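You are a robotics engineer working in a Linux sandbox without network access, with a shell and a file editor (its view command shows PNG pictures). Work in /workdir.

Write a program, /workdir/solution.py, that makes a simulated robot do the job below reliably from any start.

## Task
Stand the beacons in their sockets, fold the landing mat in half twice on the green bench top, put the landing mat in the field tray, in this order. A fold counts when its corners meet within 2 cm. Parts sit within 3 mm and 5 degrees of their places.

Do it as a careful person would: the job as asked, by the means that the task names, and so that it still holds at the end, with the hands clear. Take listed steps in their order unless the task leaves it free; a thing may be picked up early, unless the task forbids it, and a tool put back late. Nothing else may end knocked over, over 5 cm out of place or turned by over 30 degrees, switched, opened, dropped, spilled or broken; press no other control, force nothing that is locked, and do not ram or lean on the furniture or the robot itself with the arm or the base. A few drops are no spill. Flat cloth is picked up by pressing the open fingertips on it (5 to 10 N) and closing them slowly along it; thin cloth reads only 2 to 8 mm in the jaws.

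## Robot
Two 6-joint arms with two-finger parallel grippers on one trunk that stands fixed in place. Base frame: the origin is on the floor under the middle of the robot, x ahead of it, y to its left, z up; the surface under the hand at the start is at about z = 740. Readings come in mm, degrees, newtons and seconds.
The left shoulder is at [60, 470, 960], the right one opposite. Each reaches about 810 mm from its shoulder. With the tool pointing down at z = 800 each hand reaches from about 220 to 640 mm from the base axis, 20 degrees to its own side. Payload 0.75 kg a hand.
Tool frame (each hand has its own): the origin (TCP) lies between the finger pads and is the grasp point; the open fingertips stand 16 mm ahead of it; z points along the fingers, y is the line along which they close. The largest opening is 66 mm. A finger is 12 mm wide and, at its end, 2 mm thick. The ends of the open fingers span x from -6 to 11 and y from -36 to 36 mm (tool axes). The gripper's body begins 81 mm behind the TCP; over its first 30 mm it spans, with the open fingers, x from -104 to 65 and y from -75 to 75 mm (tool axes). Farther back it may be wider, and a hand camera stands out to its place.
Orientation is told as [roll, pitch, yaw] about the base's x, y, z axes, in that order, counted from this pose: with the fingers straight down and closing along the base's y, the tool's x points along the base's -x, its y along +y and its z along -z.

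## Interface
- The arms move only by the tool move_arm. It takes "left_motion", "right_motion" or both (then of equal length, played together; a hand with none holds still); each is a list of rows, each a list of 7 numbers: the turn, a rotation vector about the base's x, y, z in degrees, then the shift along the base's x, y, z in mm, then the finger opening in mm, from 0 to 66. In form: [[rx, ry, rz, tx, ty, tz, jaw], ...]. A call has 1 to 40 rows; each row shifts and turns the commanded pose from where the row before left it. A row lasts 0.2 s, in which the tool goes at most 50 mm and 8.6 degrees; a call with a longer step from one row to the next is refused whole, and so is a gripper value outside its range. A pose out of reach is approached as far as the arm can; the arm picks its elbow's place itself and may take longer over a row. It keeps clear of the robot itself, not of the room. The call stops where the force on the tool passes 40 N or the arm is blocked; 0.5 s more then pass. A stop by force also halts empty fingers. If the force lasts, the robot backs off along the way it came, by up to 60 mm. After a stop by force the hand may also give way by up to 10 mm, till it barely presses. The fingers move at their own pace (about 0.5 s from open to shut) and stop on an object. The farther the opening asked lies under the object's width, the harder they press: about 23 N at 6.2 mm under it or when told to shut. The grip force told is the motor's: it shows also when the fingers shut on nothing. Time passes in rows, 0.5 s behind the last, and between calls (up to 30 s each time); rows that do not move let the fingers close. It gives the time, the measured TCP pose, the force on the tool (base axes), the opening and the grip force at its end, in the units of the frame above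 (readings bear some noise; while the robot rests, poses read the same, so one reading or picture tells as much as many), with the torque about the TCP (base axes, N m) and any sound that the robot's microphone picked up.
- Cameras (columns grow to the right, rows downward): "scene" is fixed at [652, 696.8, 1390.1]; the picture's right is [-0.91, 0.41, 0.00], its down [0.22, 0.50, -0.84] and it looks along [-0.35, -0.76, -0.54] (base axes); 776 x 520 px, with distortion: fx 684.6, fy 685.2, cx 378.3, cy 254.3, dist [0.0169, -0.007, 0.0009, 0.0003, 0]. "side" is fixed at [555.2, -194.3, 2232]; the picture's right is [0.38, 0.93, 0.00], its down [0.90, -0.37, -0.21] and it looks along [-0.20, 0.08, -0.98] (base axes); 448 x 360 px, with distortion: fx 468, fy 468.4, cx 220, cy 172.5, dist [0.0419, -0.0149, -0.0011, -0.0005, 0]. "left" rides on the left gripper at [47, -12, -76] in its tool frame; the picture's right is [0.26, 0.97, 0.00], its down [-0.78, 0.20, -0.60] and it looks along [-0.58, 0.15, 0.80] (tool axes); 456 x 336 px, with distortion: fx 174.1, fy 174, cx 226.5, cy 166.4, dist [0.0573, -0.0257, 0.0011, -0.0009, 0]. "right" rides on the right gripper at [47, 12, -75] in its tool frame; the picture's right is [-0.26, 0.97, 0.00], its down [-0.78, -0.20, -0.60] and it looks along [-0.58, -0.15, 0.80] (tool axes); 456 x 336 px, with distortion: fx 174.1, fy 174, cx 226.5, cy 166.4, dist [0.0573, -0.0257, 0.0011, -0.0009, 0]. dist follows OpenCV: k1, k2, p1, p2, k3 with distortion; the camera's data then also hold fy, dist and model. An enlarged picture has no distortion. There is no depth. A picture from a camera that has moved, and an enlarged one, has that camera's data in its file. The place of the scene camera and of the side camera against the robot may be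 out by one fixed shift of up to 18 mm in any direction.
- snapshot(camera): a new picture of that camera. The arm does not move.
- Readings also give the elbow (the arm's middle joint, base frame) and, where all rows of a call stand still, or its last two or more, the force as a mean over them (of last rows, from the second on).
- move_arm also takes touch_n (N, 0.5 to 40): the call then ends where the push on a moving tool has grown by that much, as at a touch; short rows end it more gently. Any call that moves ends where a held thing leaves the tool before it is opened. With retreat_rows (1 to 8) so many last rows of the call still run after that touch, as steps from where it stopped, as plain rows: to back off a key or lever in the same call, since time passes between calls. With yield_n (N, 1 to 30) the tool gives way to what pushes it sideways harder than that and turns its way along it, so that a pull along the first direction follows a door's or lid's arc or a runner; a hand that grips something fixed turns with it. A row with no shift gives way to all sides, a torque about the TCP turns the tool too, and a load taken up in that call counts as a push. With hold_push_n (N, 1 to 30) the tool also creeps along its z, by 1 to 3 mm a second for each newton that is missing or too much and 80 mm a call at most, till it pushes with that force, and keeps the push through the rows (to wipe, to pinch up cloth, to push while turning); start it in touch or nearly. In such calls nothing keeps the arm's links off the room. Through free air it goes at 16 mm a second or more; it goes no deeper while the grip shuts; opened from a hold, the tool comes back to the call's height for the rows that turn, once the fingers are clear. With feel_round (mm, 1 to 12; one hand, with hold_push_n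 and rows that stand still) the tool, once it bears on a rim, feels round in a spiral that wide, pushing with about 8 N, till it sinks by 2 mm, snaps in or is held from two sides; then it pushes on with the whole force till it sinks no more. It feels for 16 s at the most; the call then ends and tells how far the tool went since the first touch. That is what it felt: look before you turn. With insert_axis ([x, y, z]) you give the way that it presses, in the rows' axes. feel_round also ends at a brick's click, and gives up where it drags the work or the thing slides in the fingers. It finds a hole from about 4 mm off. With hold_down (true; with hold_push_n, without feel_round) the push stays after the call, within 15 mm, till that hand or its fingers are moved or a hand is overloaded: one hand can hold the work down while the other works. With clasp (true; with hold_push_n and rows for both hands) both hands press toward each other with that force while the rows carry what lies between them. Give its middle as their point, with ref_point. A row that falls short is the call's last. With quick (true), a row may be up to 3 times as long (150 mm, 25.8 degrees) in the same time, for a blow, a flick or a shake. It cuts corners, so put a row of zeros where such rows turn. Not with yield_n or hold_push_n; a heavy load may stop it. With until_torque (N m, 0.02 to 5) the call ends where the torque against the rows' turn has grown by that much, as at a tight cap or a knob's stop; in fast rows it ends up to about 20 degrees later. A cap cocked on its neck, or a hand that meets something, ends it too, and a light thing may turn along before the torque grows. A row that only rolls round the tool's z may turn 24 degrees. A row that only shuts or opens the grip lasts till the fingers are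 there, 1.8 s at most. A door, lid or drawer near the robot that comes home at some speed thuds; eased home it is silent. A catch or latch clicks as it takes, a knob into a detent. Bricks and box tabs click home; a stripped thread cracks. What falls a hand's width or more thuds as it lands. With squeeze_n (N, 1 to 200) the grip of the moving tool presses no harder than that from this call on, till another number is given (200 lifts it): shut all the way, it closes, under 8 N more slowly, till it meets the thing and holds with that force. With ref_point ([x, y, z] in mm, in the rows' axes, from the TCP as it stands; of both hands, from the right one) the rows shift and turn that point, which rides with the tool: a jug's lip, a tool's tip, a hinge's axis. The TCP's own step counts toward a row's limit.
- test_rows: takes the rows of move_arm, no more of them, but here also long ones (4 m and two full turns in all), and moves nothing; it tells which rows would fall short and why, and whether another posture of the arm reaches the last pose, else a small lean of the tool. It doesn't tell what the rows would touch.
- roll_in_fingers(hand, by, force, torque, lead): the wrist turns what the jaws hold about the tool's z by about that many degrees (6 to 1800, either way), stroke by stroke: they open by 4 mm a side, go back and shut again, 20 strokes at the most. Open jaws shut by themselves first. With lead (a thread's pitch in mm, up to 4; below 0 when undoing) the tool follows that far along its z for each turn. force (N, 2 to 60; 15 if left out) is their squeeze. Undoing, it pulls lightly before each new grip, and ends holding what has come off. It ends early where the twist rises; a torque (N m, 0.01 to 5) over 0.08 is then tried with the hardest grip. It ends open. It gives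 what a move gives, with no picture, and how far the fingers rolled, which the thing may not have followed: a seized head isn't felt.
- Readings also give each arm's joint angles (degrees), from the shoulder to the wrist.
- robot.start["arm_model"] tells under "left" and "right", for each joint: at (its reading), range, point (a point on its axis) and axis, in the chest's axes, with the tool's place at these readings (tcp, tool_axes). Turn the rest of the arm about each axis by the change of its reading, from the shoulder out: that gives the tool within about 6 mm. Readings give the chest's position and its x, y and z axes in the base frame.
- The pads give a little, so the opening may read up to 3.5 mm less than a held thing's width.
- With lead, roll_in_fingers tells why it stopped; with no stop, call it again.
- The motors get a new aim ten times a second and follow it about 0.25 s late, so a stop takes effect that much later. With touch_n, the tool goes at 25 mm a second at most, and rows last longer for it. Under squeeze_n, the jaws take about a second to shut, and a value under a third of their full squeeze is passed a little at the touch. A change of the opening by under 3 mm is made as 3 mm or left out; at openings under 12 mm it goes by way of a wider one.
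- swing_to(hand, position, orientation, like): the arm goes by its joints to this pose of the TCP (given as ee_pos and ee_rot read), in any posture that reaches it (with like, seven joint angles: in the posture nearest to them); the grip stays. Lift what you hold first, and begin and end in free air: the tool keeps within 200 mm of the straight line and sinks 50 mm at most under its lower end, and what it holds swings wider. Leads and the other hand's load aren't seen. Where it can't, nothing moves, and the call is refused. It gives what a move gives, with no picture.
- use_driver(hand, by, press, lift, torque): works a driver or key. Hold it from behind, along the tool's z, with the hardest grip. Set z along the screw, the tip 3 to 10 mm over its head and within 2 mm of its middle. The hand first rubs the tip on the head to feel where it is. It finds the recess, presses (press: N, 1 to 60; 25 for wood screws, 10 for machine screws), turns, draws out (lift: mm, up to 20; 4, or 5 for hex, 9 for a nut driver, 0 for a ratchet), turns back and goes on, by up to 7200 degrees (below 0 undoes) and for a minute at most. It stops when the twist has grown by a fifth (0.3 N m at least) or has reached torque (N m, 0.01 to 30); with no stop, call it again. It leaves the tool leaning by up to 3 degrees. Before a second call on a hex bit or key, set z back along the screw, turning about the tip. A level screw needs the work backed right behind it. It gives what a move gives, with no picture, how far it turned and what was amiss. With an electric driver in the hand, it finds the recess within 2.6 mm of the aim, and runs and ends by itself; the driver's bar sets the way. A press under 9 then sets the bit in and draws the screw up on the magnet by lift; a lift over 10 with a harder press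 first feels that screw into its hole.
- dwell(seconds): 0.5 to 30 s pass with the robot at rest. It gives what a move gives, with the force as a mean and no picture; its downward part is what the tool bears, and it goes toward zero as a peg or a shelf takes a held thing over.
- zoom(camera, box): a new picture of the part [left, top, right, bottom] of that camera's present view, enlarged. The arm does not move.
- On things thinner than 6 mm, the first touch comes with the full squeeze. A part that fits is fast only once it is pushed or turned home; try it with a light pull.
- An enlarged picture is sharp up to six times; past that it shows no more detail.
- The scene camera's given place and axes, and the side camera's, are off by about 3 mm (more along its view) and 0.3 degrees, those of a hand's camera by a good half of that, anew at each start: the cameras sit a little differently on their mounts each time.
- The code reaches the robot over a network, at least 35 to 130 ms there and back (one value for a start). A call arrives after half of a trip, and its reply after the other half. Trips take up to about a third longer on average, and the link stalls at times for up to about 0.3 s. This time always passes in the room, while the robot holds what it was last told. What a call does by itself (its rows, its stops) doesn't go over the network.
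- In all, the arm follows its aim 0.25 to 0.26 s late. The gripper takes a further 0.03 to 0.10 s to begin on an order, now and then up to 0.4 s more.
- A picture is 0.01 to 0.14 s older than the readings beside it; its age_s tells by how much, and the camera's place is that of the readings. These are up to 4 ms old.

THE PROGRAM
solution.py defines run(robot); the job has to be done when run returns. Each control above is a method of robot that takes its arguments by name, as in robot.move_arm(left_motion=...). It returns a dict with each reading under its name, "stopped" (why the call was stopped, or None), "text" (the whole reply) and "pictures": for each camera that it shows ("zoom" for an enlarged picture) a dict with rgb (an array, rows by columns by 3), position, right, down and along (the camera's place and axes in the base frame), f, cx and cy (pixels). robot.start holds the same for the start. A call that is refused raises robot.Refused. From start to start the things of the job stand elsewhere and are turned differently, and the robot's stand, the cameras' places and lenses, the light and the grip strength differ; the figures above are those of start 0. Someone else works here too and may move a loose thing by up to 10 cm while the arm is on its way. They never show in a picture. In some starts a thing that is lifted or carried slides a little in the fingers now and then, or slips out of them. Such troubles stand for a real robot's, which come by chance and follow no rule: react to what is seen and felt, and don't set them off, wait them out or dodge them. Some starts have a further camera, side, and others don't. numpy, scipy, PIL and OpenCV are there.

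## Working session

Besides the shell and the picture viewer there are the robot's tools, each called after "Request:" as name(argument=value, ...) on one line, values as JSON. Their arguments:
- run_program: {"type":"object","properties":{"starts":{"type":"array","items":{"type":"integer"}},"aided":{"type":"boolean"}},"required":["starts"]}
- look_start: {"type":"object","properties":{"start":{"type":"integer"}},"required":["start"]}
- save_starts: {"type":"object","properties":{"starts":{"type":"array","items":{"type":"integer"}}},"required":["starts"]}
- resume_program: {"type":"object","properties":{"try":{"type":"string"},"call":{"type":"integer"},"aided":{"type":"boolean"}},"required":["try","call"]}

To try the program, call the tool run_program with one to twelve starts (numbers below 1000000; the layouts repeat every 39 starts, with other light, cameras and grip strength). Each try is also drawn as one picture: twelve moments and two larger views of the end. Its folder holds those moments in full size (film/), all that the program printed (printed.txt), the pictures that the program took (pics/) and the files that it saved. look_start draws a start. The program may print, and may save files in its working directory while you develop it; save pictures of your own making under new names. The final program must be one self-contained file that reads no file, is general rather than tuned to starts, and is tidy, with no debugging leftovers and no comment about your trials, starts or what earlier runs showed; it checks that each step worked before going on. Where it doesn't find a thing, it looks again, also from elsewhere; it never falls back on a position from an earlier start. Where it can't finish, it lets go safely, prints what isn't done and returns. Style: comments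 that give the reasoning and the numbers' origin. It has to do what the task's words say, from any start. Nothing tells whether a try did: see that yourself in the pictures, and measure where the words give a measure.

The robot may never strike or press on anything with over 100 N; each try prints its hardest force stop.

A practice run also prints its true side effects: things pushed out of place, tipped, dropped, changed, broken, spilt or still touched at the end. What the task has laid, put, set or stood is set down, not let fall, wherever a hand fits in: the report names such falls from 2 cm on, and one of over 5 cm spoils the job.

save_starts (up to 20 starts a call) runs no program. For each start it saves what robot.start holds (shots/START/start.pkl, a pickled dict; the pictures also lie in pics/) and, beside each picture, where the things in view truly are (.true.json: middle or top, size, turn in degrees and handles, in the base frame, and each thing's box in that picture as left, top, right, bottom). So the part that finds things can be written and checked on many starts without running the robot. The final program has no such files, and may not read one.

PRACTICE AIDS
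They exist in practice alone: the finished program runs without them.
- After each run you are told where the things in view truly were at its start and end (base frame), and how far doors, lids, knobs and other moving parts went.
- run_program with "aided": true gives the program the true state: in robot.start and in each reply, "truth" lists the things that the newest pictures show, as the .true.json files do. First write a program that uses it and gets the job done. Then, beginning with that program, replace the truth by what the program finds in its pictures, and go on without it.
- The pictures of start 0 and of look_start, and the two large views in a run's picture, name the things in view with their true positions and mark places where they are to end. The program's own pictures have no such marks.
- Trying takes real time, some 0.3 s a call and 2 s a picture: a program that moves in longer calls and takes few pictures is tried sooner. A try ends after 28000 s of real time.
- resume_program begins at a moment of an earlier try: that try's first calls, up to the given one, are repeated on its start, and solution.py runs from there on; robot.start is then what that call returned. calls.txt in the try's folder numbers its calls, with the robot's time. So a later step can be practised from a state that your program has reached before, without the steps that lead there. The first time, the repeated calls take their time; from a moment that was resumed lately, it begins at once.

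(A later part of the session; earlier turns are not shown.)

```bash
cd /workdir && cat src/60_fold.py src/50_pinch.py
```

```text
# ---------------------------------------------------------------- steps 2 and 3: the mat

OUTWARD = {"left": 1, "right": -1}
MIDLINE = -55.0        # y of the first fold: both hands can then reach the strip's right end
PLEAT = PINCH_JAWS - 2 * OUTSIDE       # the length of cloth that a pinch takes up


class Folding:
    """Spreads the mat, folds it twice and takes it to the tray. The mat lies rumpled, with a
    corner turned over, so it is first hung up by its near edge and laid down flat."""

    def __init__(self, rig, room):
        self.rig, self.room = rig, room
        self.pincher = Pincher(rig, room)

    def look(self, *region):
        self.rig.park()
        mat = self.room.look_at_mat(*region)
        if mat.outline is None:
            raise Trouble("the mat was not found")
        return mat

    def move(self, poses, **options):
        """Carry the mat through a list of poses of both hands."""
        self.rig.follow({side: [pose[side] for pose in poses] for side in poses[0]}, **options)
        self.check(poses[0])

    def check(self, sides):
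        if any(self.rig.opening(side) < CLOTH for side in sides):
            raise Trouble("the mat slipped out of the fingers")

    # ---- spreading

    @staticmethod
    def near_holds(mat):
        corners = sorted(sorted(mat.corners(), key=lambda c: c.tip[0])[:2], key=lambda c: -c.tip[1])
        return {side: Hold(c.tip, way(heading_of(c.inward) - 45 * OUTWARD[side]),
                           way(heading_of(c.inward) + 45 * OUTWARD[side]), jaws=54.0 if side == "left" else PINCH_JAWS).within_reach(side)
                for side, c in zip(SIDES, corners)}

    def draw_clear(self, mat, holds, lack):
        """Draw the mat away from the robot's stand by a fingertip on its far side; pushing it
        would crease it."""
        rig = self.rig
        far = sorted(sorted(mat.corners(), key=lambda c: c.tip[0])[2:], key=lambda c: -c.tip[1])
        point = far[0].tip + 85 * unit(far[1].tip - far[0].tip) + 26 * unit(holds["left"].tip - far[0].tip)
        pull = unit(sum(max(lack[side], 0) * unit(point - holds[side].tip) for side in SIDES))
        pull = at_height(pull * (max(lack.values()) + 22) / pull[0], 0)
        point = at_height(point, BENCH + 1)
        pose = tips_at(point, reaching("left", point + pull, tool_axes(heading_of(point - SHOULDER["left"]))).R)
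        rig.go({"left": pose.shifted(100 * UP)}, step=48.0, jaws={"left": 14})
        rig.hand_view("left", self.room.marks)
        for height in (45, 16):
            rig.go({"left": pose.shifted(height * UP)})
        rig.hold_still(["left"], 10, hold_push_n=4, insert_axis=DOWN)
        rig.go({"left": rig.pose("left").shifted(pull)}, step=10.0, hold_push_n=4, insert_axis=DOWN)
        rig.rise(["left"], 80, 30.0)
        say('PREDRAG', rnd(list(lack.values())), rnd(point), rnd(pull))  #DEV

    def take_near_edge(self):
        for _ in range(4):
            mat = self.look()
            holds = self.near_holds(mat)
            lack = {side: 9 - stand_clearance(hold.pose()) for side, hold in holds.items()}
            if max(lack.values()) < 0:
                return self.pincher.take(holds)
            self.draw_clear(mat, holds, lack)
        raise Trouble("the mat lies too close to the robot")

    def spread(self, span):
        """Hang the mat up, far out, and draw it toward the robot so that it lands edge first."""
        def both(x, height, slack=0.0):
            return {side: reaching(side, np.array([x + 6 * out, MIDLINE + out * (span - slack) / 2, BENCH + height]),
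                                   tool_axes(-90 * out)) for side, out in OUTWARD.items()}

        self.move([{side: self.rig.pose(side).shifted([30, 0, 130]) for side in SIDES}], step=30.0)
        self.move([both(420, 300, 20), both(490, 375, 10), both(590, 365)], step=30.0)
        self.rig.hold_still(SIDES, 5)
        self.move([both(485, 285), both(275, 150), both(220, 140)], step=25.0)
        dev_state(self.rig, 'LAID', (350, -160), (560, 340))  #DEV

    # ---- folding

    def fold_over(self, targets, insets, span):
        """Lay the held corners on `targets`, along an arc about the crease that is to form."""
        rig, radius = self.rig, (MAT - PLEAT) / 2

        def over(back, height):
            along = unit(targets["left"] - targets["right"])
            extra = max(0.0, norm(targets["left"] - targets["right"]) - sum(insets.values()) - span) / 2
            return {side: reaching(side, at_height(targets[side] - out * (insets[side] + extra) * along
                                                   + (back - DEV['beyond'][side]) * left_of(along), BENCH + height),
                                   tool_axes(heading_of(-out * along))) for side, out in OUTWARD.items()}

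        def arc(angle):
            forward, height = (radius - 14) * way(angle)
            return over(radius - forward, height)

        for angles, reach in (((100, 80), 80), ((50,), 45)):
            self.move([arc(angle) for angle in angles], step=25.0)
            along = unit(targets["left"] - targets["right"])
            for side, out in OUTWARD.items():
                view = rig.hand_view(side)[0]
                tip = corner_near(view, targets[side], out * along - left_of(along), reach)
                targets[side] = targets[side] if tip is None else tip
                say('AIM', side, tip is not None, rnd(targets[side]), 'nearest true', rnd(min(own()[:, :2] - targets[side], key=norm)))  #DEV
        self.move([arc(28), over(5, 32)], step=18.0)
        self.move([over(0, 17)])
        rig.settle(over(0, 9), within=2.5, degrees=2, tries=2)
        self.check(SIDES)
        DEV['tips'] = {s: rig.tips(s) for s in SIDES}; dev_state(rig, 'BEFORE', hands=['right']); say('  aim', rnd(list(targets.values())), 'insets', rnd(list(insets.values())))  #DEV
        rig.set_jaws(dict.fromkeys(SIDES, 10))
        back = at_height(left_of(unit(targets["left"] - targets["right"])), 0)
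        rig.go({side: rig.pose(side).shifted(DEV['wipe'] * back) for side in SIDES}, step=9.0)
        rig.rise(SIDES, 90, 20.0)

    def fold_once(self):
        holds = self.take_near_edge()
        insets = {side: hold.inset for side, hold in holds.items()}
        span = MAT - sum(insets.values()) - 3
        self.spread(span)
        targets = {side: np.array([435.0, MIDLINE + 172 * out]) for side, out in OUTWARD.items()}
        self.fold_over(targets, {side: inset + 1 for side, inset in insets.items()}, span + 3)

    def middle_holds(self, strip):
        """The strip is only 150 mm wide. The right hand stands near its open edge; the left leans in
        from the robot's side, as far as it takes to clear the right."""
        corners = sorted((c.tip for c in strip.corners()), key=lambda p: p[1])
        (crease_r, open_r), (crease_l, open_l) = sorted(corners[:2], key=lambda p: p[0]), sorted(corners[2:], key=lambda p: p[0])
        lengthwise = unit(crease_l + open_l - crease_r - open_r)
        across = -left_of(lengthwise)
        middle = np.mean(corners, 0)
        d = strip.outline - middle
        edges = d[np.abs(d @ lengthwise) < 3] @ across
        near = middle + (edges.min() + 12) * across + (DEV['shift'] + 5) * lengthwise
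        far = middle + (edges.max() - DEV['far']) * across + (DEV['shift'] - 3) * lengthwise

        def holds(left, right):
            return {"left": Hold(near, across, lengthwise, 0.0, left, DEV['midjaws'], on_edge=False),
                    "right": Hold(far, across, lengthwise, 0.0, right, DEV['midjaws'], on_edge=False)}

        def margin(holds):
            poses = {side: hold.pose() for side, hold in holds.items()}
            return min(gap_between(*poses.values()) - 10, stand_clearance(poses["left"]), *(reach_to_spare(*item) + 5 for item in poses.items()), 16)

        holds = max((holds(left, right) for left in range(24, 43, 2) for right in range(0, -21, -4)), key=margin)
        say('F2 holds', rnd([h.edge for h in holds.values()]), [h.lean for h in holds.values()], 'gap', rnd(gap_between(holds["left"].pose(), holds["right"].pose())), 'spare', rnd([reach_to_spare(s, holds[s].pose()) for s in SIDES]), 'stand', rnd(stand_clearance(holds['left'].pose())), 'true mid', rnd((own()[0] + own()[1]) / 2), rnd((own()[2] + own()[3]) / 2))  #DEV
        return holds

    def fold_again(self, strip):
        rig = self.rig
        holds = self.middle_holds(strip)
        rig.go({side: hold.pose(130).shifted([0, 110 * OUTWARD[side], 0]) for side, hold in holds.items()}, step=48.0)
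        holds = self.pincher.take(holds)
        span, (x, y) = norm((rig.tips("left") - rig.tips("right"))[:2]) + 3, rig.tips("left")[:2]

        def both(x, y, height, roll=0.0, heading=0.0):
            return {side: tips_at(at_height((x, y) + (side == "right") * span * way(heading), BENCH + height),
                                  turn(at_height(roll * way(heading), 0)) @ tool_axes(heading, holds[side].lean)) for side in SIDES}

        self.move([both(x, y, 80)], step=20.0)
        dev_state(rig, 'LIFT2', (x - 40, y - 160), (x + 160, y + 160), hands=['left'])  #DEV
        if DEV['lay'] == 'A':
            x = min(x, 320)
            hang, path = [both(x, y, 160, 10), both(x, 80, 160, 40)], [both(x, *p) for p in ((30, 138, 30), (-25, 115, 15), (-75, 75, 0), (-115, 32, -12), (-128, 12, -15))]
        else:
            hang = [both(x, y, 160), both(400, -10, 160, 0, -45), both(490, 10, 160, 0, -90)]
            path = [both(p[0], 10, p[1], 0, -90) for p in ((440, 138), (385, 115), (335, 75), (295, 32), (280, 12))]
        self.move(hang, step=25.0)
        rig.settle(hang[-1], within=4, degrees=3, tries=2)
        dev_state(rig, 'HANG2')  #DEV
        for poses in path[:-1]:
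            self.move([poses], step=20.0)
        rig.settle(path[-1], within=4, degrees=3, tries=2)
        dev_state(rig, 'LAID2')  #DEV
        rig.set_jaws(dict.fromkeys(SIDES, 20))
        rig.rise(SIDES, 90, 20.0)

    def squeeze(self, tip, inward, by, floor=BENCH, sides=SIDES):
        """With the outer finger on a corner that stands out, close the fingers by `by`."""
        rig, jaws = self.rig, float(np.clip(by + 12, 46, 62))
        options = [(side, Hold(tip + jaws / 2 * inward, sense * left_of(inward), inward, 0.0, jaws=jaws, floor=floor, on_edge=False).within_reach(side))
                   for side in sides for sense in (1, -1) if sense * left_of(inward) @ unit(tip - SHOULDER[side][:2]) > -0.3]
        side, hold = min(options, key=lambda o: abs(o[1].lean) + 20 * max(0, 18 - reach_to_spare(o[0], o[1].pose())))
        self.pincher.level(self.pincher.come_down({side: hold}))
        brief(rig, 'DOWN %s %s %.0f' % (side, rnd(inward, 2), jaws), side)  #DEV
        rest = max(jaws - by, 12.0)
        rig.play({side: [(np.zeros(3), np.zeros(3), jaw) for jaw in (*np.arange(jaws - 4, rest + 2, -4), rest, rest, rest)]},
                 hold_push_n=PUSH, insert_axis=DOWN)
        brief(rig, 'SHUT %.0f' % rig.opening(side), side)  #DEV
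        rig.rise([side], 70, 20.0)
        self.room.forget_mat()

    # ---- into the tray

    def stow(self, packet, outward):
        """Taken by its last crease, the packet trails with its layers in place."""
        rig, room = self.rig, self.room
        corners = sorted((c.tip for c in packet.corners()), key=lambda p: p @ outward)
        near, far = sorted(corners[:2], key=lambda p: -p @ left_of(outward))
        along = way(heading_of(outward) - 90 + np.clip(wrap(heading_of(far - near) - heading_of(outward) + 90), -25, 25))
        inward = left_of(along)
        depth = (np.mean(corners[2:], 0) - (near + far) / 2) @ inward
        room.look_at_tray()
        self.pincher.take({"right": Hold((near + far) / 2, along, inward, 0.0, jaws=DEV['sjaws'], tilt=0.0, outside=6.0).within_reach("right")}, level=False)
        tray = room.tray

        def at(left, height):
            return {"right": tips_at(at_height(tray.middle + left * left_of(tray.ahead), BENCH + height), tool_axes(heading_of(tray.ahead)))}

        end = -(depth / 2 + 5)
        dev_state(rig, 'SPINE')  #DEV
        rig.rise(["right"], 25)
        if outward[0] > 0.5: self.move([{"right": tips_at(rig.tips("right") + [15, -60, 0], tool_axes(-45))}], step=15.0)  #DEV
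        self.move([at(235, 30), at(160, 58), at(0, 58), at(end + 15, 38)], step=15.0)
        rig.settle(at(end, 16), within=3, degrees=2)
        rig.set_jaws({"right": 20})
        rig.rise(["right"], 90, 20.0)


# ---------------------------------------------------------------- taking hold of cloth

PINCH_JAWS = 46.0      # narrower pinches only push the cloth together; wider ones crease more of it
OUTSIDE = 4.0          # the outer finger stands on the bench, this far off the edge
INSET = 13.0           # from a corner along its edge: the whole 12 mm finger stays on the cloth
CLOTH = 0.3            # held cloth reads 0.6 mm or more, empty jaws read 0
PUSH = 8.0             # the task's 5 to 10 N
INNER_BEARS = 0.17     # N m: the push on a fingertip 23 mm off the middle gives 0.2 and more


class Hold(NamedTuple):
    """A pinch across an edge of the cloth, `inset` from a corner's tip (0: no corner is near).
    The hand looks along the edge, and comes down with its outer finger lower by `tilt`."""
    tip: np.ndarray
    along: np.ndarray
    inward: np.ndarray
    inset: float = INSET
    lean: float = 0.0
    jaws: float = PINCH_JAWS
    tilt: float = 3.5
    floor: float = BENCH
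    on_edge: bool = True
    outside: float = OUTSIDE

    @property
    def edge(self):
        return self.tip + self.inset * self.along

    @property
    def axis(self):
        """Turning about this lowers the inner finger."""
        return at_height(left_of(self.inward), 0)

    def pose(self, height=0.0, more_tilt=0.0):
        middle = self.edge + self.on_edge * (self.jaws / 2 - self.outside) * self.inward
        R = turn(-(self.tilt + more_tilt) * self.axis) @ tool_axes(heading_of(self.along), self.lean)
        return tips_at(at_height(middle, self.floor + height), R)

    def within_reach(self, side):
        """The same pinch with the least lean that lets the arm get there."""
        return min((self._replace(lean=lean) for lean in range(-40, 46, 5)),
                   key=lambda hold: abs(hold.lean) + 20 * max(0, 18 - reach_to_spare(side, hold.pose())))


def corner_near(view, guess, outward, radius):
    """The point of the mat's outline near `guess` that lies farthest `outward`; None if the
    picture doesn't show one with bench round it."""
    plan = Plan([view], guess - radius - 70, guess + radius + 70)
    outline = Mat(plan).outline
    if outline is None or not (norm(outline - guess) < radius).any():
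        return None
    near = outline[norm(outline - guess) < radius]
    tip = near[(near @ outward).argmax()].astype(float)
    save_plan('corner', plan, [outline], [guess, tip]); say('  corner d%d' % DEV['n'], rnd(tip), 'was', rnd(guess))  #DEV
    seen = plan.at(morph(plan.known, cv2.MORPH_ERODE, 3), [tip])[0] > 0.5
    return tip if seen and norm(tip - guess) < radius - 3 else None


def edge_near(view, hold):
    """The hold, shifted so that its outer finger just misses the outermost layer."""
    plan = Plan([view], hold.edge - 110, hold.edge + 110)
    outline = Mat(plan).outline
    if outline is None or not hold.on_edge:
        return hold
    save_plan('edge', plan, [outline], [hold.edge])  #DEV
    across, along = (outline - hold.edge) @ hold.inward, (outline - hold.edge) @ hold.along
    near = (np.abs(along) < 9) & (np.abs(across) < 25) & (plan.at(morph(plan.known, cv2.MORPH_ERODE, 3), outline) > 0.5)
    if near.sum() < 8:
        return hold
    say('  edge d%d off %.1f' % (DEV['n'], np.percentile(across[near], 20)))  #DEV
    return hold._replace(tip=hold.tip + np.percentile(across[near], 20) * hold.inward)


class Pincher:
    """Pinches edges of the mat with one hand or with both at once."""

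    def __init__(self, rig, room):
        self.rig, self.room = rig, room

    def pinch(self, holds, level=True):
        rig = self.rig
        holds = self.come_down(holds)
        self.level(holds) if level else self.press(holds, 3.0)
        if DEV.get('down'): brief(rig, 'DOWN', list(holds)[0])  #DEV
        rig.play({side: [(np.zeros(3), np.zeros(3), jaw) for jaw in (*(hold.jaws - np.arange(4, 25, 4)), 0, 0)]
                  for side, hold in holds.items()}, hold_push_n=PUSH if level else 3.0, insert_axis=DOWN)
        if DEV.get('down'): brief(rig, 'SHUT %.1f' % rig.opening(list(holds)[0]), list(holds)[0])  #DEV
        self.room.forget_mat()
        return holds

    def take(self, holds, level=True):
        """Pinch and ease off the bench. Returns the holds, with the insets as they came out."""
        rig, taken = self.rig, {}
        for attempt in range(3):
            wanted = self.pinch({side: hold for side, hold in holds.items() if side not in taken}, level or attempt > 0)
            insets = {side: (rig.tips(side)[:2] - hold.tip) @ hold.along for side, hold in wanted.items()}
            weak = [side for side in wanted if rig.readings[side + "_finger_force"] < 12]
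            if weak:      # the gripper stopped at the first touch
                rig.play({side: [(np.zeros(3), np.zeros(3), jaw) for jaw in (3.5, 0.0)] for side in weak})
            rig.rise(wanted, 20, 12.0)
            say('PINCH', [(s, rig.opening(s), rig.readings[s + '_finger_force'], rnd(insets[s]), rnd(rig.tips(s))) for s in wanted])  #DEV
            taken.update({side: hold._replace(inset=insets[side]) for side, hold in wanted.items()
                          if rig.opening(side) > CLOTH})
            if len(taken) == len(holds):
                return taken
            holds = {**holds, **wanted}
        raise Trouble("the mat could not be pinched")

    def come_down(self, holds):
        """Close in on the edges by the hands' own pictures. The hands only sink and untilt, since
        the joints' friction shifts a hand whenever it reverses."""
        rig, room = self.rig, self.room
        rig.rise(holds, 70)
        rig.go({side: hold.pose(80, 2) for side, hold in holds.items()}, step=48.0,
               jaws={side: hold.jaws for side, hold in holds.items()}, squeeze_n=20)
        for side, hold in holds.items():
            view = rig.hand_view(side, room.marks)[0]
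            tip = corner_near(view, hold.tip, -np.sign(hold.inset) * hold.along - hold.inward, 60) if hold.inset else None
            holds[side] = edge_near(view, hold) if tip is None else hold._replace(tip=tip)
        rig.go({side: hold.pose(45, 2) for side, hold in holds.items()})
        holds = {side: edge_near(rig.hand_view(side, room.marks)[0], hold) for side, hold in holds.items()}
        for height, tilt in ((28, 1.5), (20, 1.0), (15, 0.5), (12, 0.0)):
            rig.go({side: hold.pose(height, tilt) for side, hold in holds.items()})
        return holds

    def press(self, sides, push=PUSH):
        """The soft arm needs some 25 mm of creep to cross the gap and build up the push."""
        rig = self.rig
        for _ in range(3):
            if not rig.hold_still(sides, 13, hold_push_n=push, hold_down=True, insert_axis=DOWN):
                break

    def level(self, holds):
        """A pinch needs both fingertips down, which takes the closing line level within a degree;
        the readings don't tell it that well. So each hand lands on its outer finger and rolls
        until the torque shows that the inner one bears."""
        rig = self.rig
        self.press(holds)
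        rolls, rolled = dict.fromkeys(holds, 0.7), dict.fromkeys(holds, 0)
        for _ in range(18):
            rig.play({side: [(rolls[side] * hold.axis, np.zeros(3), hold.jaws)] + [(np.zeros(3), np.zeros(3), hold.jaws)] * 2
                      for side, hold in holds.items()}, hold_push_n=PUSH, hold_down=True, insert_axis=DOWN)
            for side, hold in holds.items():
                bears = np.array(rig.readings[side + "_torque"]) @ hold.axis < -INNER_BEARS
                DEV.setdefault('T' + side, []).append((rnd(np.degrees(np.arcsin(rig.pose(side).R[:, 2] @ at_height(hold.inward, 0))), 1), rnd(100 * np.array(rig.readings[side + "_torque"]) @ hold.axis)))  #DEV
                if rolls[side] < 0:
                    rolls[side] = 0.7
                elif rolls[side] and bears:      # at the very first step it may have borne all along
                    rolls[side] = 0.0 if rolled[side] else -3.5
                rolled[side] += 1
            if not any(rolls.values()):
                break
        for side in holds:      # the touch also tells the hand's true height
            say('  LEVEL', side, 'z', rnd(rig.tips(side)[2] - BENCH, 1), 'off', rnd((rig.tips(side)[:2] - holds[side].edge) @ holds[side].inward - holds[side].on_edge * (holds[side].jaws / 2 - holds[side].outside), 1), DEV.pop('T' + side))  #DEV
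            rig.error[side] = rig.error[side].shifted((holds[side].floor - rig.tips(side)[2]) * UP)
```

Request:
run_program(starts=[1,17,3,6,7,20,11,14,16,19,24,33], aided=true)

```text
start 1: the program ran to its end; ended at 212 s after 210 calls; force stops 0; side effects: none; picture: runs/029_start1/film.png
truly, at the start (base frame, mm): landing beacon middle [468.0, -121.0, 769.0], turned 71.0 degrees; landing beacon middle [392.0, -150.0, 769.0], turned -169.0 degrees; landing beacon middle [476.0, -273.0, 769.0], turned -33.0 degrees; landing mat middle [494.0, 86.0, 746.0], its own corners [[301.0, 219.0, 740.0], [343.0, -115.0, 753.0], [621.0, 99.0, 741.0], [659.0, 259.0, 740.0]], 81% lying open; green bench top top [548.0, -120.0, 740.0], turned -90.0 degrees; field tray top [426.0, -445.0, 744.0], turned -90.0 degrees; field tray middle [399.0, -445.0, 754.0], turned -90.0 degrees
truly, at the end (base frame, mm): landing beacon middle [274.0, -373.0, 773.0], turned 73.0 degrees; landing beacon middle [274.0, -446.0, 773.0], turned -169.0 degrees; landing beacon middle [273.0, -518.0, 773.0], turned -31.0 degrees; landing mat middle [350.0, -53.0, 753.0], its own corners [[408.0, 8.0, 754.0], [388.0, -2.0, 743.0], [364.0, 5.0, 752.0], [291.0, 31.0, 740.0]], 20% lying open; green bench top top [548.0, -120.0, 740.0], turned -90.0 degrees; field tray top [426.0, -445.0, 744.0], turned -90.0 degrees; field tray middle [399.0, -445.0, 754.0], turned -90.0 degrees
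GAVE UP fold 2

start 17: the program ran to its end; ended at 379 s after 338 calls; force stops 0; side effects: none; picture: runs/029_start17/film.png
truly, at the start (base frame, mm): landing beacon middle [424.0, -99.0, 769.0], turned 54.0 degrees; landing beacon middle [465.0, -223.0, 769.0], turned 15.0 degrees; landing beacon middle [271.0, -117.0, 769.0], turned -71.0 degrees; landing mat middle [494.0, 101.0, 746.0], its own corners [[324.0, 262.0, 740.0], [314.0, -74.0, 753.0], [621.0, 95.0, 741.0], [683.0, 245.0, 740.0]], 81% lying open; green bench top top [548.0, -120.0, 740.0], turned -90.0 degrees; field tray top [426.0, -445.0, 744.0], turned -90.0 degrees; field tray middle [399.0, -445.0, 754.0], turned -90.0 degrees
truly, at the end (base frame, mm): landing beacon middle [273.0, -374.0, 773.0], turned 51.0 degrees; landing beacon middle [273.0, -519.0, 773.0], turned 15.0 degrees; landing beacon middle [273.0, -447.0, 773.0], turned -72.0 degrees; landing mat middle [428.0, -477.0, 755.0], its own corners [[495.0, -465.0, 748.0], [454.0, -419.0, 745.0], [475.0, -421.0, 749.0], [470.0, -425.0, 750.0]], 11% lying open; green bench top top [548.0, -120.0, 740.0], turned -90.0 degrees; field tray top [426.0, -446.0, 744.0], turned -90.0 degrees; field tray middle [399.0, -446.0, 754.0], turned -90.0 degrees

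start 3: the program ran to its end; ended at 305 s after 275 calls; force stops 0; side effects: none; picture: runs/029_start3/film.png
truly, at the start (base frame, mm): landing beacon middle [329.0, -92.0, 770.0], turned -7.0 degrees; landing beacon middle [402.0, -257.0, 769.0], turned 87.0 degrees; landing beacon middle [287.0, -202.0, 769.0], turned 90.0 degrees; landing mat middle [461.0, 110.0, 746.0], its own corners [[249.0, 216.0, 740.0], [343.0, -113.0, 740.0], [581.0, 135.0, 741.0], [598.0, 306.0, 740.0]], 84% lying open; green bench top top [548.0, -120.0, 740.0], turned -90.0 degrees; field tray top [426.0, -445.0, 744.0], turned -90.0 degrees; field tray middle [399.0, -445.0, 754.0], turned -90.0 degrees
truly, at the end (base frame, mm): landing beacon middle [277.0, -373.0, 773.0], turned -3.0 degrees; landing beacon middle [276.0, -517.0, 773.0], turned 85.0 degrees; landing beacon middle [276.0, -446.0, 773.0], turned 89.0 degrees; landing mat middle [431.0, -477.0, 751.0], its own corners [[450.0, -414.0, 751.0], [446.0, -411.0, 744.0], [460.0, -423.0, 745.0], [459.0, -418.0, 745.0]], 14% lying open; green bench top top [548.0, -120.0, 740.0], turned -90.0 degrees; field tray top [430.0, -446.0, 744.0], turned -90.0 degrees; field tray middle [403.0, -446.0, 754.0], turned -90.0 degrees

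start 6: the program ran to its end; ended at 389 s after 356 calls; force stops 0; side effects: none; picture: runs/029_start6/film.png
truly, at the start (base frame, mm): landing beacon middle [551.0, -129.0, 769.0], turned 43.0 degrees; landing beacon middle [634.0, -231.0, 769.0], turned -40.0 degrees; landing beacon middle [537.0, -257.0, 769.0], turned 158.0 degrees; landing mat middle [409.0, 155.0, 746.0], its own corners [[208.0, 274.0, 740.0], [273.0, -57.0, 751.0], [534.0, 176.0, 741.0], [562.0, 339.0, 740.0]], 82% lying open; green bench top top [548.0, -120.0, 740.0], turned -90.0 degrees; field tray top [426.0, -445.0, 744.0], turned -90.0 degrees; field tray middle [399.0, -445.0, 754.0], turned -90.0 degrees
truly, at the end (base frame, mm): landing beacon middle [272.0, -384.0, 773.0], turned 45.0 degrees; landing beacon middle [273.0, -456.0, 773.0], turned -53.0 degrees; landing beacon middle [275.0, -529.0, 773.0], turned 160.0 degrees; landing mat middle [427.0, -491.0, 754.0], its own corners [[483.0, -431.0, 753.0], [461.0, -446.0, 747.0], [487.0, -453.0, 744.0], [470.0, -427.0, 756.0]], 13% lying open; green bench top top [548.0, -120.0, 740.0], turned -90.0 degrees; field tray top [426.0, -452.0, 744.0], turned -89.0 degrees; field tray middle [399.0, -453.0, 754.0], turned -89.0 degrees

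start 7: the program ran to its end; ended at 351 s after 318 calls; force stops 1, the hardest at 40 N; side effects: none; picture: runs/029_start7/film.png
truly, at the start (base frame, mm): landing beacon middle [272.0, -239.0, 769.0], turned 27.0 degrees; landing beacon middle [366.0, -99.0, 769.0], turned -70.0 degrees; landing beacon middle [423.0, -178.0, 769.0], turned 81.0 degrees; landing mat middle [480.0, 147.0, 746.0], its own corners [[300.0, 297.0, 740.0], [312.0, -40.0, 753.0], [608.0, 149.0, 741.0], [660.0, 304.0, 740.0]], 81% lying open; green bench top top [548.0, -120.0, 740.0], turned -90.0 degrees; field tray top [426.0, -445.0, 744.0], turned -90.0 degrees; field tray middle [399.0, -445.0, 754.0], turned -90.0 degrees
truly, at the end (base frame, mm): landing beacon middle [275.0, -516.0, 773.0], turned 26.0 degrees; landing beacon middle [274.0, -372.0, 773.0], turned -71.0 degrees; landing beacon middle [274.0, -444.0, 773.0], turned 79.0 degrees; landing mat middle [418.0, -470.0, 750.0], its own corners [[421.0, -407.0, 767.0], [438.0, -413.0, 744.0], [423.0, -431.0, 752.0], [410.0, -411.0, 765.0]], 13% lying open; green bench top top [548.0, -120.0, 740.0], turned -90.0 degrees; field tray top [427.0, -445.0, 744.0], turned -90.0 degrees; field tray middle [400.0, -445.0, 754.0], turned -90.0 degrees

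start 20: the program ran to its end; ended at 202 s after 203 calls; force stops 0; side effects: none; picture: runs/029_start20/film.png
truly, at the start (base frame, mm): landing beacon middle [581.0, -246.0, 769.0], turned 111.0 degrees; landing beacon middle [480.0, -294.0, 769.0], turned 92.0 degrees; landing beacon middle [421.0, -218.0, 769.0], turned 106.0 degrees; landing mat middle [477.0, 102.0, 746.0], its own corners [[311.0, 267.0, 740.0], [294.0, -69.0, 752.0], [604.0, 93.0, 741.0], [670.0, 243.0, 740.0]], 82% lying open; green bench top top [548.0, -170.0, 740.0], turned -90.0 degrees; field tray top [426.0, -495.0, 744.0], turned -90.0 degrees; field tray middle [399.0, -495.0, 754.0], turned -90.0 degrees
truly, at the end (base frame, mm): landing beacon middle [276.0, -419.0, 773.0], turned 110.0 degrees; landing beacon middle [275.0, -562.0, 773.0], turned 91.0 degrees; landing beacon middle [275.0, -491.0, 773.0], turned 106.0 degrees; landing mat middle [359.0, -22.0, 755.0], its own corners [[408.0, -104.0, 742.0], [407.0, -67.0, 744.0], [405.0, 60.0, 740.0], [447.0, 48.0, 779.0]], 21% lying open; green bench top top [548.0, -170.0, 740.0], turned -90.0 degrees; field tray top [428.0, -492.0, 744.0], turned -91.0 degrees; field tray middle [401.0, -492.0, 754.0], turned -91.0 degrees
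GAVE UP fold 2

start 11: the program ran to its end; ended at 341 s after 333 calls; force stops 0; side effects: none; picture: runs/029_start11/film.png
truly, at the start (base frame, mm): landing beacon middle [335.0, -239.0, 769.0], turned 69.0 degrees; landing beacon middle [434.0, -226.0, 769.0], turned 67.0 degrees; landing beacon middle [502.0, -154.0, 769.0], turned 67.0 degrees; landing mat middle [448.0, 129.0, 746.0], its own corners [[281.0, 293.0, 740.0], [266.0, -44.0, 751.0], [574.0, 120.0, 741.0], [640.0, 271.0, 740.0]], 82% lying open; green bench top top [548.0, -120.0, 740.0], turned -90.0 degrees; field tray top [426.0, -445.0, 744.0], turned -90.0 degrees; field tray middle [399.0, -445.0, 754.0], turned -90.0 degrees
truly, at the end (base frame, mm): landing beacon middle [274.0, -517.0, 773.0], turned 70.0 degrees; landing beacon middle [273.0, -444.0, 773.0], turned 68.0 degrees; landing beacon middle [273.0, -372.0, 773.0], turned 68.0 degrees; landing mat middle [412.0, -460.0, 751.0], its own corners [[424.0, -408.0, 754.0], [430.0, -385.0, 744.0], [422.0, -385.0, 744.0], [422.0, -398.0, 746.0]], 16% lying open; green bench top top [548.0, -120.0, 740.0], turned -90.0 degrees; field tray top [426.0, -445.0, 744.0], turned -90.0 degrees; field tray middle [399.0, -445.0, 754.0], turned -90.0 degrees

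start 14: the program ran to its end; ended at 195 s after 198 calls; force stops 0; side effects: none; picture: runs/029_start14/film.png
truly, at the start (base frame, mm): landing beacon middle [407.0, -307.0, 769.0], turned -122.0 degrees; landing beacon middle [339.0, -234.0, 769.0], turned -28.0 degrees; landing beacon middle [316.0, -157.0, 769.0], turned 126.0 degrees; landing mat middle [469.0, 65.0, 746.0], its own corners [[307.0, 235.0, 740.0], [281.0, -102.0, 751.0], [596.0, 51.0, 741.0], [665.0, 204.0, 740.0]], 82% lying open; green bench top top [548.0, -170.0, 740.0], turned -90.0 degrees; field tray top [426.0, -495.0, 744.0], turned -90.0 degrees; field tray middle [399.0, -495.0, 754.0], turned -90.0 degrees
truly, at the end (base frame, mm): landing beacon middle [275.0, -566.0, 773.0], turned -123.0 degrees; landing beacon middle [274.0, -494.0, 773.0], turned -14.0 degrees; landing beacon middle [274.0, -422.0, 773.0], turned 126.0 degrees; landing mat middle [350.0, -29.0, 752.0], its own corners [[418.0, -78.0, 750.0], [413.0, -102.0, 756.0], [451.0, -65.0, 740.0], [446.0, -12.0, 743.0]], 22% lying open; green bench top top [548.0, -170.0, 740.0], turned -90.0 degrees; field tray top [427.0, -495.0, 744.0], turned -90.0 degrees; field tray middle [400.0, -495.0, 754.0], turned -90.0 degrees
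GAVE UP fold 2

start 16: the program ran to its end; ended at 354 s after 329 calls; force stops 0; side effects: none; picture: runs/029_start16/film.png
truly, at the start (base frame, mm): landing beacon middle [328.0, -244.0, 769.0], turned -168.0 degrees; landing beacon middle [367.0, -95.0, 769.0], turned 20.0 degrees; landing beacon middle [492.0, -114.0, 769.0], turned 45.0 degrees; landing mat middle [456.0, 183.0, 746.0], its own corners [[251.0, 296.0, 740.0], [327.0, -33.0, 752.0], [581.0, 209.0, 741.0], [603.0, 371.0, 740.0]], 82% lying open; green bench top top [548.0, -120.0, 740.0], turned -90.0 degrees; field tray top [426.0, -445.0, 744.0], turned -90.0 degrees; field tray middle [399.0, -445.0, 754.0], turned -90.0 degrees
truly, at the end (base frame, mm): landing beacon middle [272.0, -511.0, 773.0], turned -164.0 degrees; landing beacon middle [272.0, -440.0, 773.0], turned 17.0 degrees; landing beacon middle [274.0, -367.0, 773.0], turned 45.0 degrees; landing mat middle [411.0, -446.0, 750.0], its own corners [[419.0, -381.0, 744.0], [419.0, -395.0, 744.0], [390.0, -393.0, 753.0], [386.0, -404.0, 750.0]], 12% lying open; green bench top top [548.0, -120.0, 740.0], turned -90.0 degrees; field tray top [425.0, -441.0, 744.0], turned -91.0 degrees; field tray middle [398.0, -441.0, 754.0], turned -91.0 degrees

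start 19: the program ran to its end; ended at 364 s after 336 calls; force stops 0; side effects: none; picture: runs/029_start19/film.png
truly, at the start (base frame, mm): landing beacon middle [316.0, -177.0, 769.0], turned -125.0 degrees; landing beacon middle [485.0, -252.0, 769.0], turned 173.0 degrees; landing beacon middle [488.0, -166.0, 769.0], turned -165.0 degrees; landing mat middle [478.0, 93.0, 746.0], its own corners [[282.0, 221.0, 740.0], [333.0, -113.0, 753.0], [604.0, 109.0, 741.0], [638.0, 269.0, 740.0]], 81% lying open; green bench top top [548.0, -120.0, 740.0], turned -90.0 degrees; field tray top [426.0, -445.0, 744.0], turned -90.0 degrees; field tray middle [399.0, -445.0, 754.0], turned -90.0 degrees
truly, at the end (base frame, mm): landing beacon middle [273.0, -519.0, 773.0], turned -125.0 degrees; landing beacon middle [273.0, -447.0, 773.0], turned 158.0 degrees; landing beacon middle [273.0, -375.0, 773.0], turned -165.0 degrees; landing mat middle [427.0, -481.0, 756.0], its own corners [[517.0, -482.0, 774.0], [457.0, -436.0, 750.0], [465.0, -427.0, 754.0], [471.0, -463.0, 759.0]], 12% lying open; green bench top top [548.0, -120.0, 740.0], turned -90.0 degrees; field tray top [426.0, -446.0, 744.0], turned -90.0 degrees; field tray middle [399.0, -446.0, 754.0], turned -90.0 degrees

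start 24: the program ran to its end; ended at 235 s after 219 calls; force stops 1, the hardest at 40 N; side effects: none; picture: runs/029_start24/film.png
truly, at the start (base frame, mm): landing beacon middle [364.0, -251.0, 769.0], turned 166.0 degrees; landing beacon middle [421.0, -139.0, 769.0], turned 14.0 degrees; landing beacon middle [504.0, -220.0, 769.0], turned 31.0 degrees; landing mat middle [472.0, 88.0, 746.0], its own corners [[341.0, 282.0, 740.0], [258.0, -44.0, 752.0], [594.0, 55.0, 741.0], [688.0, 189.0, 740.0]], 81% lying open; green bench top top [548.0, -120.0, 740.0], turned -90.0 degrees; field tray top [426.0, -445.0, 744.0], turned -90.0 degrees; field tray middle [399.0, -445.0, 754.0], turned -90.0 degrees
truly, at the end (base frame, mm): landing beacon middle [268.0, -528.0, 773.0], turned 151.0 degrees; landing beacon middle [263.0, -456.0, 773.0], turned 20.0 degrees; landing beacon middle [273.0, -600.0, 773.0], turned 36.0 degrees; landing mat middle [371.0, -56.0, 750.0], its own corners [[409.0, 8.0, 751.0], [439.0, 7.0, 740.0], [407.0, 36.0, 740.0], [348.0, 38.0, 740.0]], 21% lying open; green bench top top [548.0, -120.0, 740.0], turned -90.0 degrees; field tray top [420.0, -517.0, 744.0], turned -86.0 degrees; field tray middle [393.0, -519.0, 754.0], turned -86.0 degrees
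Trying again: the beacon is no longer where it stood
GAVE UP fold 2

start 33: the program ran to its end; ended at 382 s after 351 calls; force stops 0; side effects: none; picture: runs/029_start33/film.png
truly, at the start (base frame, mm): landing beacon middle [564.0, -150.0, 769.0], turned -107.0 degrees; landing beacon middle [364.0, -136.0, 769.0], turned 24.0 degrees; landing beacon middle [494.0, -253.0, 769.0], turned 145.0 degrees; landing mat middle [409.0, 142.0, 746.0], its own corners [[268.0, 329.0, 740.0], [203.0, -2.0, 751.0], [533.0, 114.0, 741.0], [620.0, 254.0, 740.0]], 81% lying open; green bench top top [548.0, -120.0, 740.0], turned -90.0 degrees; field tray top [426.0, -445.0, 744.0], turned -90.0 degrees; field tray middle [399.0, -445.0, 754.0], turned -90.0 degrees
truly, at the end (base frame, mm): landing beacon middle [273.0, -372.0, 773.0], turned -105.0 degrees; landing beacon middle [274.0, -444.0, 773.0], turned 24.0 degrees; landing beacon middle [274.0, -516.0, 773.0], turned 145.0 degrees; landing mat middle [414.0, -461.0, 752.0], its own corners [[432.0, -431.0, 752.0], [409.0, -453.0, 744.0], [435.0, -439.0, 744.0], [435.0, -423.0, 744.0]], 11% lying open; green bench top top [548.0, -120.0, 740.0], turned -90.0 degrees; field tray top [426.0, -445.0, 744.0], turned -90.0 degrees; field tray middle [399.0, -445.0, 754.0], turned -90.0 degrees
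Trying again: the beacon is no longer where it stood
```

```bash
cd /workdir && for s in 1 17 3 6 7 20 11 14 16 19 24 33; do echo "== $s"; grep -E "^ *[0-9.]* *(VAR|FOLD1|F2 holds|LIFT2|HANG2|LAID2|F2=|S[0-9]=|IN=|GAVE)" runs/029_start$s/log.txt | sed 's/, /,/g' | cut -c1-190; done
```

```text
== 1
VAR A back 60.0 38
FOLD1 err [7,0,14] [2,5,9] open 0.44
F2 holds [[337,-58],[427,-62]] [34,-16] gap 28 spare [21,12] stand 43 true mid [445,-62,12] [441,-65,0]
LIFT2 [[441,55,13],[454,-178,9],[447,-201,0],[433,58,1]] tips [[343,-67,77],[433,-61,80]] far 259 open 0.31
HANG2 [[413,105,27],[410,74,25],[396,15,1],[324,12,0]] tips [[320,82,161],[408,83,161]] far 72 open 0.12
LAID2 [[406,4,14],[383,-8,7],[367,4,2],[295,23,0]] tips [[318,-126,10],[408,-128,13]] far 74 open 0.2
F2= [[45,-2,14],[25,-12,3],[1,-5,12],[-72,20,0]] at [360,6] spread 120 flat 119 open 0.2
GAVE UP fold 2
== 17
VAR B back 60.0 38
FOLD1 err [5,1,6] [-1,3,9] open 0.43
F2 holds [[320,-55],[405,-60]] [32,-20] gap 26 spare [29,15] stand 28 true mid [433,-63,8] [431,-65,0]
LIFT2 [[424,53,3],[439,-181,7],[446,-184,0],[419,47,0]] tips [[325,-60,79],[409,-52,80]] far 231 open 0.28
HANG2 [[499,-70,31],[464,-40,20],[492,-73,5],[500,-48,29]] tips [[491,10,158],[489,-75,156]] far 35 open 0.09
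LAID2 [[413,-97,13],[414,-70,8],[433,-93,7],[419,-73,14]] tips [[280,11,11],[280,-72,11]] far 25 open 0.17
F2= [[-6,-15,11],[-5,15,6],[13,-8,5],[-1,9,13]] at [420,-86] spread 30 flat 30 open 0.18
S0= [[-6,-12,8],[-5,11,1],[14,-11,0],[-3,12,10]] at [417,-92] spread 30 flat 28 open 0.18
S1= [[-3,-17,3],[-2,8,1],[3,1,4],[1,9,8]] at [414,-101] spread 26 flat 25 open 0.18
S2= [[0,-14,1],[-2,6,2],[1,5,9],[1,4,10]] at [413,-105] spread 20 flat 19 open 0.17
S3= [[1,-15,0],[-2,9,1],[2,2,9],[0,3,11]] at [412,-114] spread 24 flat 24 open 0.17
IN= [[21,-33,8],[-19,14,6],[2,12,9],[-3,8,9]] at [468,-429] spread 62 flat 62 open 0.11
== 3
VAR A fore 60.0 38
FOLD1 err [-3,-1,4] [-23,5,7] open 0.45
F2 holds [[339,-68],[442,-80]] [30,-16] gap 31 spare [19,17] stand 50 true mid [459,-82,6] [472,-84,0]
LIFT2 [[458,23,5],[477,-168,3],[500,-173,0],[462,28,0]] tips [[347,-77,67],[445,-72,74]] far 205 open 0.26
HANG2 [[399,80,32],[405,43,28],[434,42,7],[405,64,15]] tips [[316,81,157],[414,56,167]] far 37 open 0.09
LAID2 [[413,-5,18],[415,-28,1],[449,8,0],[425,3,9]] tips [[320,-126,11],[416,-128,14]] far 26 open 0.16
F2= [[-13,-1,16],[-9,-20,0],[22,13,0],[-1,8,6]] at [429,-4] spread 45 flat 45 open 0.17
S0= [[-6,11,14],[3,-10,0],[1,-6,1],[2,5,0]] at [426,0] spread 26 flat 22 open 0.16
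S1= [[-4,8,7],[3,-3,0],[2,-4,3],[-1,-1,2]] at [424,-2] spread 15 flat 13 open 0.15
IN= [[-4,3,11],[-8,6,4],[6,-7,5],[5,-2,5]] at [451,-424] spread 19 flat 18 open 0.14
== 6
VAR B fore 60.0 38
FOLD1 err [-4,-5,1] [0,4,3] open 0.43
F2 holds [[315,-59],[411,-69]] [28,-20] gap 27 spare [30,20] stand 29 true mid [444,-73,2] [446,-73,0]
LIFT2 [[426,35,1],[460,-167,4],[463,-169,0],[427,39,0]] tips [[317,-66,77],[416,-63,78]] far 211 open 0.25
HANG2 [[512,-94,34],[445,-101,33],[449,-117,35],[494,-97,27]] tips [[490,8,157],[488,-86,160]] far 49 open 0.07
LAID2 [[400,-102,14],[395,-121,0],[395,-128,12],[403,-89,14]] tips [[279,10,12],[281,-88,10]] far 39 open 0.17
F2= [[2,10,10],[-4,-11,0],[-4,-19,11],[5,20,11]] at [399,-110] spread 40 flat 40 open 0.18
S0= [[0,3,10],[-5,-8,0],[0,-3,2],[5,9,5]] at [398,-112] spread 20 flat 20 open 0.17
S1= [[1,3,8],[-5,-7,0],[0,-6,0],[5,11,3]] at [396,-114] spread 21 flat 21 open 0.17
S2= [[1,3,7],[-5,-9,0],[-1,-5,1],[5,11,2]] at [393,-119] spread 22 flat 21 open 0.17
S3= [[2,4,5],[-6,-9,0],[-1,-5,1],[5,11,0]] at [391,-123] spread 22 flat 22 open 0.17
IN= [[8,8,13],[-14,-7,7],[12,-14,4],[-5,12,16]] at [465,-439] spread 33 flat 31 open 0.13
== 7
VAR A back 52.0 38
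FOLD1 err [-1,-2,8] [17,16,4] open 0.45
F2 holds [[336,-53],[432,-55]] [36,-12] gap 30 spare [24,15] stand 40 true mid [465,-53,6] [457,-60,0]
LIFT2 [[449,53,6],[488,-142,4],[474,-176,0],[447,58,0]] tips [[343,-57,78],[439,-49,87]] far 236 open 0.29
HANG2 [[401,94,24],[445,40,32],[425,78,0],[382,78,3]] tips [[320,82,162],[420,83,160]] far 43 open 0.09
LAID2 [[398,2,14],[407,-26,0],[395,37,17],[359,28,15]] tips [[321,-129,10],[417,-126,14]] far 37 open 0.2
F2= [[12,-8,12],[17,-38,0],[3,27,13],[-31,19,9]] at [391,10] spread 75 flat 74 open 0.21
S0= [[16,9,14],[21,-30,0],[-9,13,2],[-28,8,26]] at [392,16] spread 67 flat 62 open 0.2
S1= [[10,8,23],[23,-25,0],[-11,2,5],[-21,15,27]] at [390,19] spread 66 flat 60 open 0.18
S2= [[-20,14,27],[15,-24,0],[9,-3,7],[-3,14,25]] at [378,24] spread 58 flat 52 open 0.14
S3= [[-2,20,23],[16,-25,0],[2,-6,8],[-15,12,21]] at [383,32] spread 54 flat 48 open 0.13
IN= [[-2,9,27],[15,3,4],[0,-16,12],[-13,5,25]] at [420,-417] spread 35 flat 28 open 0.13
== 20
VAR B back 52.0 38
FOLD1 err [11,-1,2] [9,2,4] open 0.45
F2 holds [[325,-61],[412,-67]] [32,-20] gap 28 spare [23,15] stand 34 true mid [445,-68,3] [435,-68,0]
LIFT2 [[445,48,0],[453,-169,0],[447,-207,0],[431,69,0]] tips [[330,-65,80],[418,-59,89]] far 275 open 0.31
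HANG2 [[486,-76,17],[476,-64,13],[412,41,0],[527,45,2]] tips [[493,10,163],[491,-80,157]] far 115 open 0.14
LAID2 [[411,-103,4],[411,-73,11],[410,53,0],[445,41,44]] tips [[279,11,15],[280,-75,10]] far 57 open 0.2
F2= [[-9,-88,2],[-10,-51,4],[-12,76,0],[30,64,39]] at [419,-22] spread 164 flat 164 open 0.21
GAVE UP fold 2
== 11
VAR A fore 52.0 38
FOLD1 err [1,-2,2] [3,14,10] open 0.46
F2 holds [[350,-55],[449,-68]] [34,-12] gap 29 spare [30,15] stand 56 true mid [489,-66,6] [487,-72,0]
LIFT2 [[469,39,1],[481,-159,10],[466,-192,0],[466,39,0]] tips [[353,-62,78],[461,-54,87]] far 230 open 0.26
HANG2 [[399,114,21],[405,78,17],[371,65,0],[391,102,15]] tips [[320,82,164],[424,82,152]] far 44 open 0.1
LAID2 [[431,6,5],[421,-10,0],[395,33,0],[411,15,9]] tips [[320,-126,12],[423,-128,11]] far 25 open 0.18
F2= [[17,-6,3],[5,-22,0],[-21,25,0],[-1,3,0]] at [416,14] spread 55 flat 55 open 0.2
S0= [[15,2,6],[6,-15,0],[-15,15,2],[-6,-2,11]] at [405,35] spread 38 flat 38 open 0.19
S1= [[1,1,0],[6,-17,0],[-2,16,0],[-5,1,2]] at [400,37] spread 34 flat 34 open 0.18
S2= [[-1,-1,3],[5,-2,0],[3,2,0],[-8,0,3]] at [396,38] spread 13 flat 13 open 0.16
IN= [[-1,-14,14],[6,9,4],[-2,9,4],[-3,-4,6]] at [423,-394] spread 26 flat 24 open 0.16
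== 14
VAR B fore 52.0 38
FOLD1 err [7,-9,0] [-4,2,11] open 0.45
F2 holds [[335,-66],[426,-70]] [34,-16] gap 29 spare [14,18] stand 41 true mid [464,-71,6] [463,-68,0]
LIFT2 [[443,39,0],[462,-178,3],[464,-193,0],[438,47,0]] tips [[342,-74,82],[434,-65,87]] far 242 open 0.29
HANG2 [[504,-86,28],[440,-96,22],[445,-64,0],[483,-36,2]] tips [[491,10,158],[490,-85,158]] far 47 open 0.11
LAID2 [[415,-78,24],[405,-103,11],[432,-67,0],[441,-14,8]] tips [[280,9,13],[281,-83,16]] far 54 open 0.21
F2= [[-14,-14,11],[-19,-38,16],[19,-1,0],[14,52,3]] at [427,-66] spread 97 flat 96 open 0.22
GAVE UP fold 2
== 16
VAR A back 60.0 30
FOLD1 err [22,-3,2] [7,8,20] open 0.45
F2 holds [[336,-70],[425,-74]] [36,-16] gap 32 spare [10,21] stand 40 true mid [439,-70,11] [425,-73,0]
LIFT2 [[427,44,0],[464,-174,14],[448,-193,0],[408,42,0]] tips [[343,-79,80],[432,-72,79]] far 237 open 0.3
HANG2 [[394,115,24],[399,48,29],[391,66,9],[349,67,9]] tips [[319,82,161],[411,80,162]] far 42 open 0.08
LAID2 [[400,8,0],[360,-33,0],[369,14,7],[340,-18,7]] tips [[319,-126,11],[408,-128,11]] far 42 open 0.18
F2= [[35,15,0],[-9,-26,0],[1,21,0],[-27,-9,1]] at [369,-6] spread 67 flat 67 open 0.18
S0= [[17,10,0],[0,-23,0],[2,9,0],[-19,5,1]] at [371,8] spread 36 flat 36 open 0.17
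S1= [[19,14,0],[3,-23,0],[-9,4,10],[-14,4,1]] at [371,15] spread 40 flat 40 open 0.16
S2= [[14,16,0],[6,-23,0],[-9,2,17],[-10,5,12]] at [367,26] spread 40 flat 40 open 0.15
S3= [[8,12,0],[9,-16,0],[-7,2,18],[-10,3,12]] at [364,31] spread 29 flat 27 open 0.13
IN= [[16,12,4],[15,-2,4],[-13,0,13],[-18,-11,10]] at [399,-400] spread 41 flat 40 open 0.12
== 19
VAR B back 60.0 30
FOLD1 err [3,-2,9] [-3,4,11] open 0.45
F2 holds [[327,-59],[435,-67]] [28,-16] gap 30 spare [26,12] stand 41 true mid [443,-68,10] [443,-69,0]
LIFT2 [[451,22,4],[447,-167,4],[459,-163,0],[450,21,0]] tips [[335,-63,82],[443,-51,100]] far 184 open 0.24
HANG2 [[532,-90,47],[483,-74,24],[520,-101,28],[520,-88,45]] tips [[491,11,156],[490,-96,158]] far 21 open 0.08
LAID2 [[405,-112,9],[403,-89,7],[416,-118,0],[401,-105,2]] tips [[279,10,11],[279,-95,12]] far 19 open 0.16
F2= [[-5,-8,7],[-1,19,5],[11,-12,0],[-4,1,1]] at [403,-106] spread 33 flat 32 open 0.18
S0= [[-5,-18,8],[6,8,1],[7,8,1],[-8,3,1]] at [397,-112] spread 30 flat 29 open 0.18
S1= [[-5,-13,14],[7,6,1],[7,3,3],[-8,5,4]] at [392,-122] spread 25 flat 22 open 0.17
S2= [[-4,-15,2],[6,6,3],[7,2,5],[-9,8,5]] at [387,-132] spread 24 flat 24 open 0.17
S3= [[-8,-16,13],[8,6,3],[8,1,5],[-8,10,5]] at [384,-142] spread 28 flat 26 open 0.17
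IN= [[40,-30,34],[-21,16,11],[-13,25,14],[-6,-11,19]] at [475,-448] spread 79 flat 76 open 0.12
== 24
VAR A fore 60.0 30
FOLD1 err [-3,3,2] [11,8,10] open 0.43
F2 holds [[352,-52],[449,-54]] [38,-8] gap 30 spare [21,14] stand 54 true mid [480,-53,6] [476,-58,0]
LIFT2 [[457,57,8],[497,-159,10],[482,-190,0],[468,66,0]] tips [[360,-62,79],[452,-55,74]] far 256 open 0.29
HANG2 [[400,111,29],[428,61,22],[416,33,0],[356,45,0]] tips [[320,82,167],[416,81,161]] far 61 open 0.11
LAID2 [[407,6,12],[439,4,0],[407,35,0],[350,35,0]] tips [[318,-127,11],[415,-129,12]] far 57 open 0.2
F2= [[8,-14,11],[38,-15,0],[6,14,0],[-53,16,0]] at [401,19] spread 96 flat 96 open 0.21
GAVE UP fold 2
== 33
VAR B fore 60.0 30
FOLD1 err [9,0,0] [-18,5,8] open 0.43
F2 holds [[341,-66],[442,-77]] [30,-16] gap 29 spare [19,15] stand 52 true mid [455,-77,4] [460,-79,0]
LIFT2 [[456,29,0],[461,-162,12],[463,-195,0],[433,34,0]] tips [[348,-72,79],[452,-64,93]] far 231 open 0.27
HANG2 [[506,-76,34],[445,-76,52],[439,-64,7],[485,-58,22]] tips [[490,10,159],[490,-93,163]] far 48 open 0.11
LAID2 [[406,-77,0],[374,-67,0],[422,-64,0],[434,-55,17]] tips [[280,9,14],[281,-93,12]] far 22 open 0.17
F2= [[0,-21,0],[-38,-1,0],[13,5,0],[26,18,16]] at [411,-66] spread 69 flat 67 open 0.19
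S0= [[19,-19,12],[-19,-5,0],[-4,5,0],[4,19,3]] at [410,-66] spread 42 flat 41 open 0.17
S1= [[8,6,3],[-11,-13,0],[-5,1,1],[8,6,4]] at [406,-68] spread 27 flat 27 open 0.15
S2= [[5,8,16],[-5,-3,0],[-8,-3,1],[8,-2,3]] at [402,-66] spread 23 flat 17 open 0.15
S3= [[7,5,13],[-5,-3,0],[-8,-1,2],[7,-2,0]] at [398,-65] spread 20 flat 16 open 0.15
IN= [[4,6,12],[-19,-17,4],[7,-3,4],[7,14,4]] at [432,-442] spread 40 flat 40 open 0.11
```

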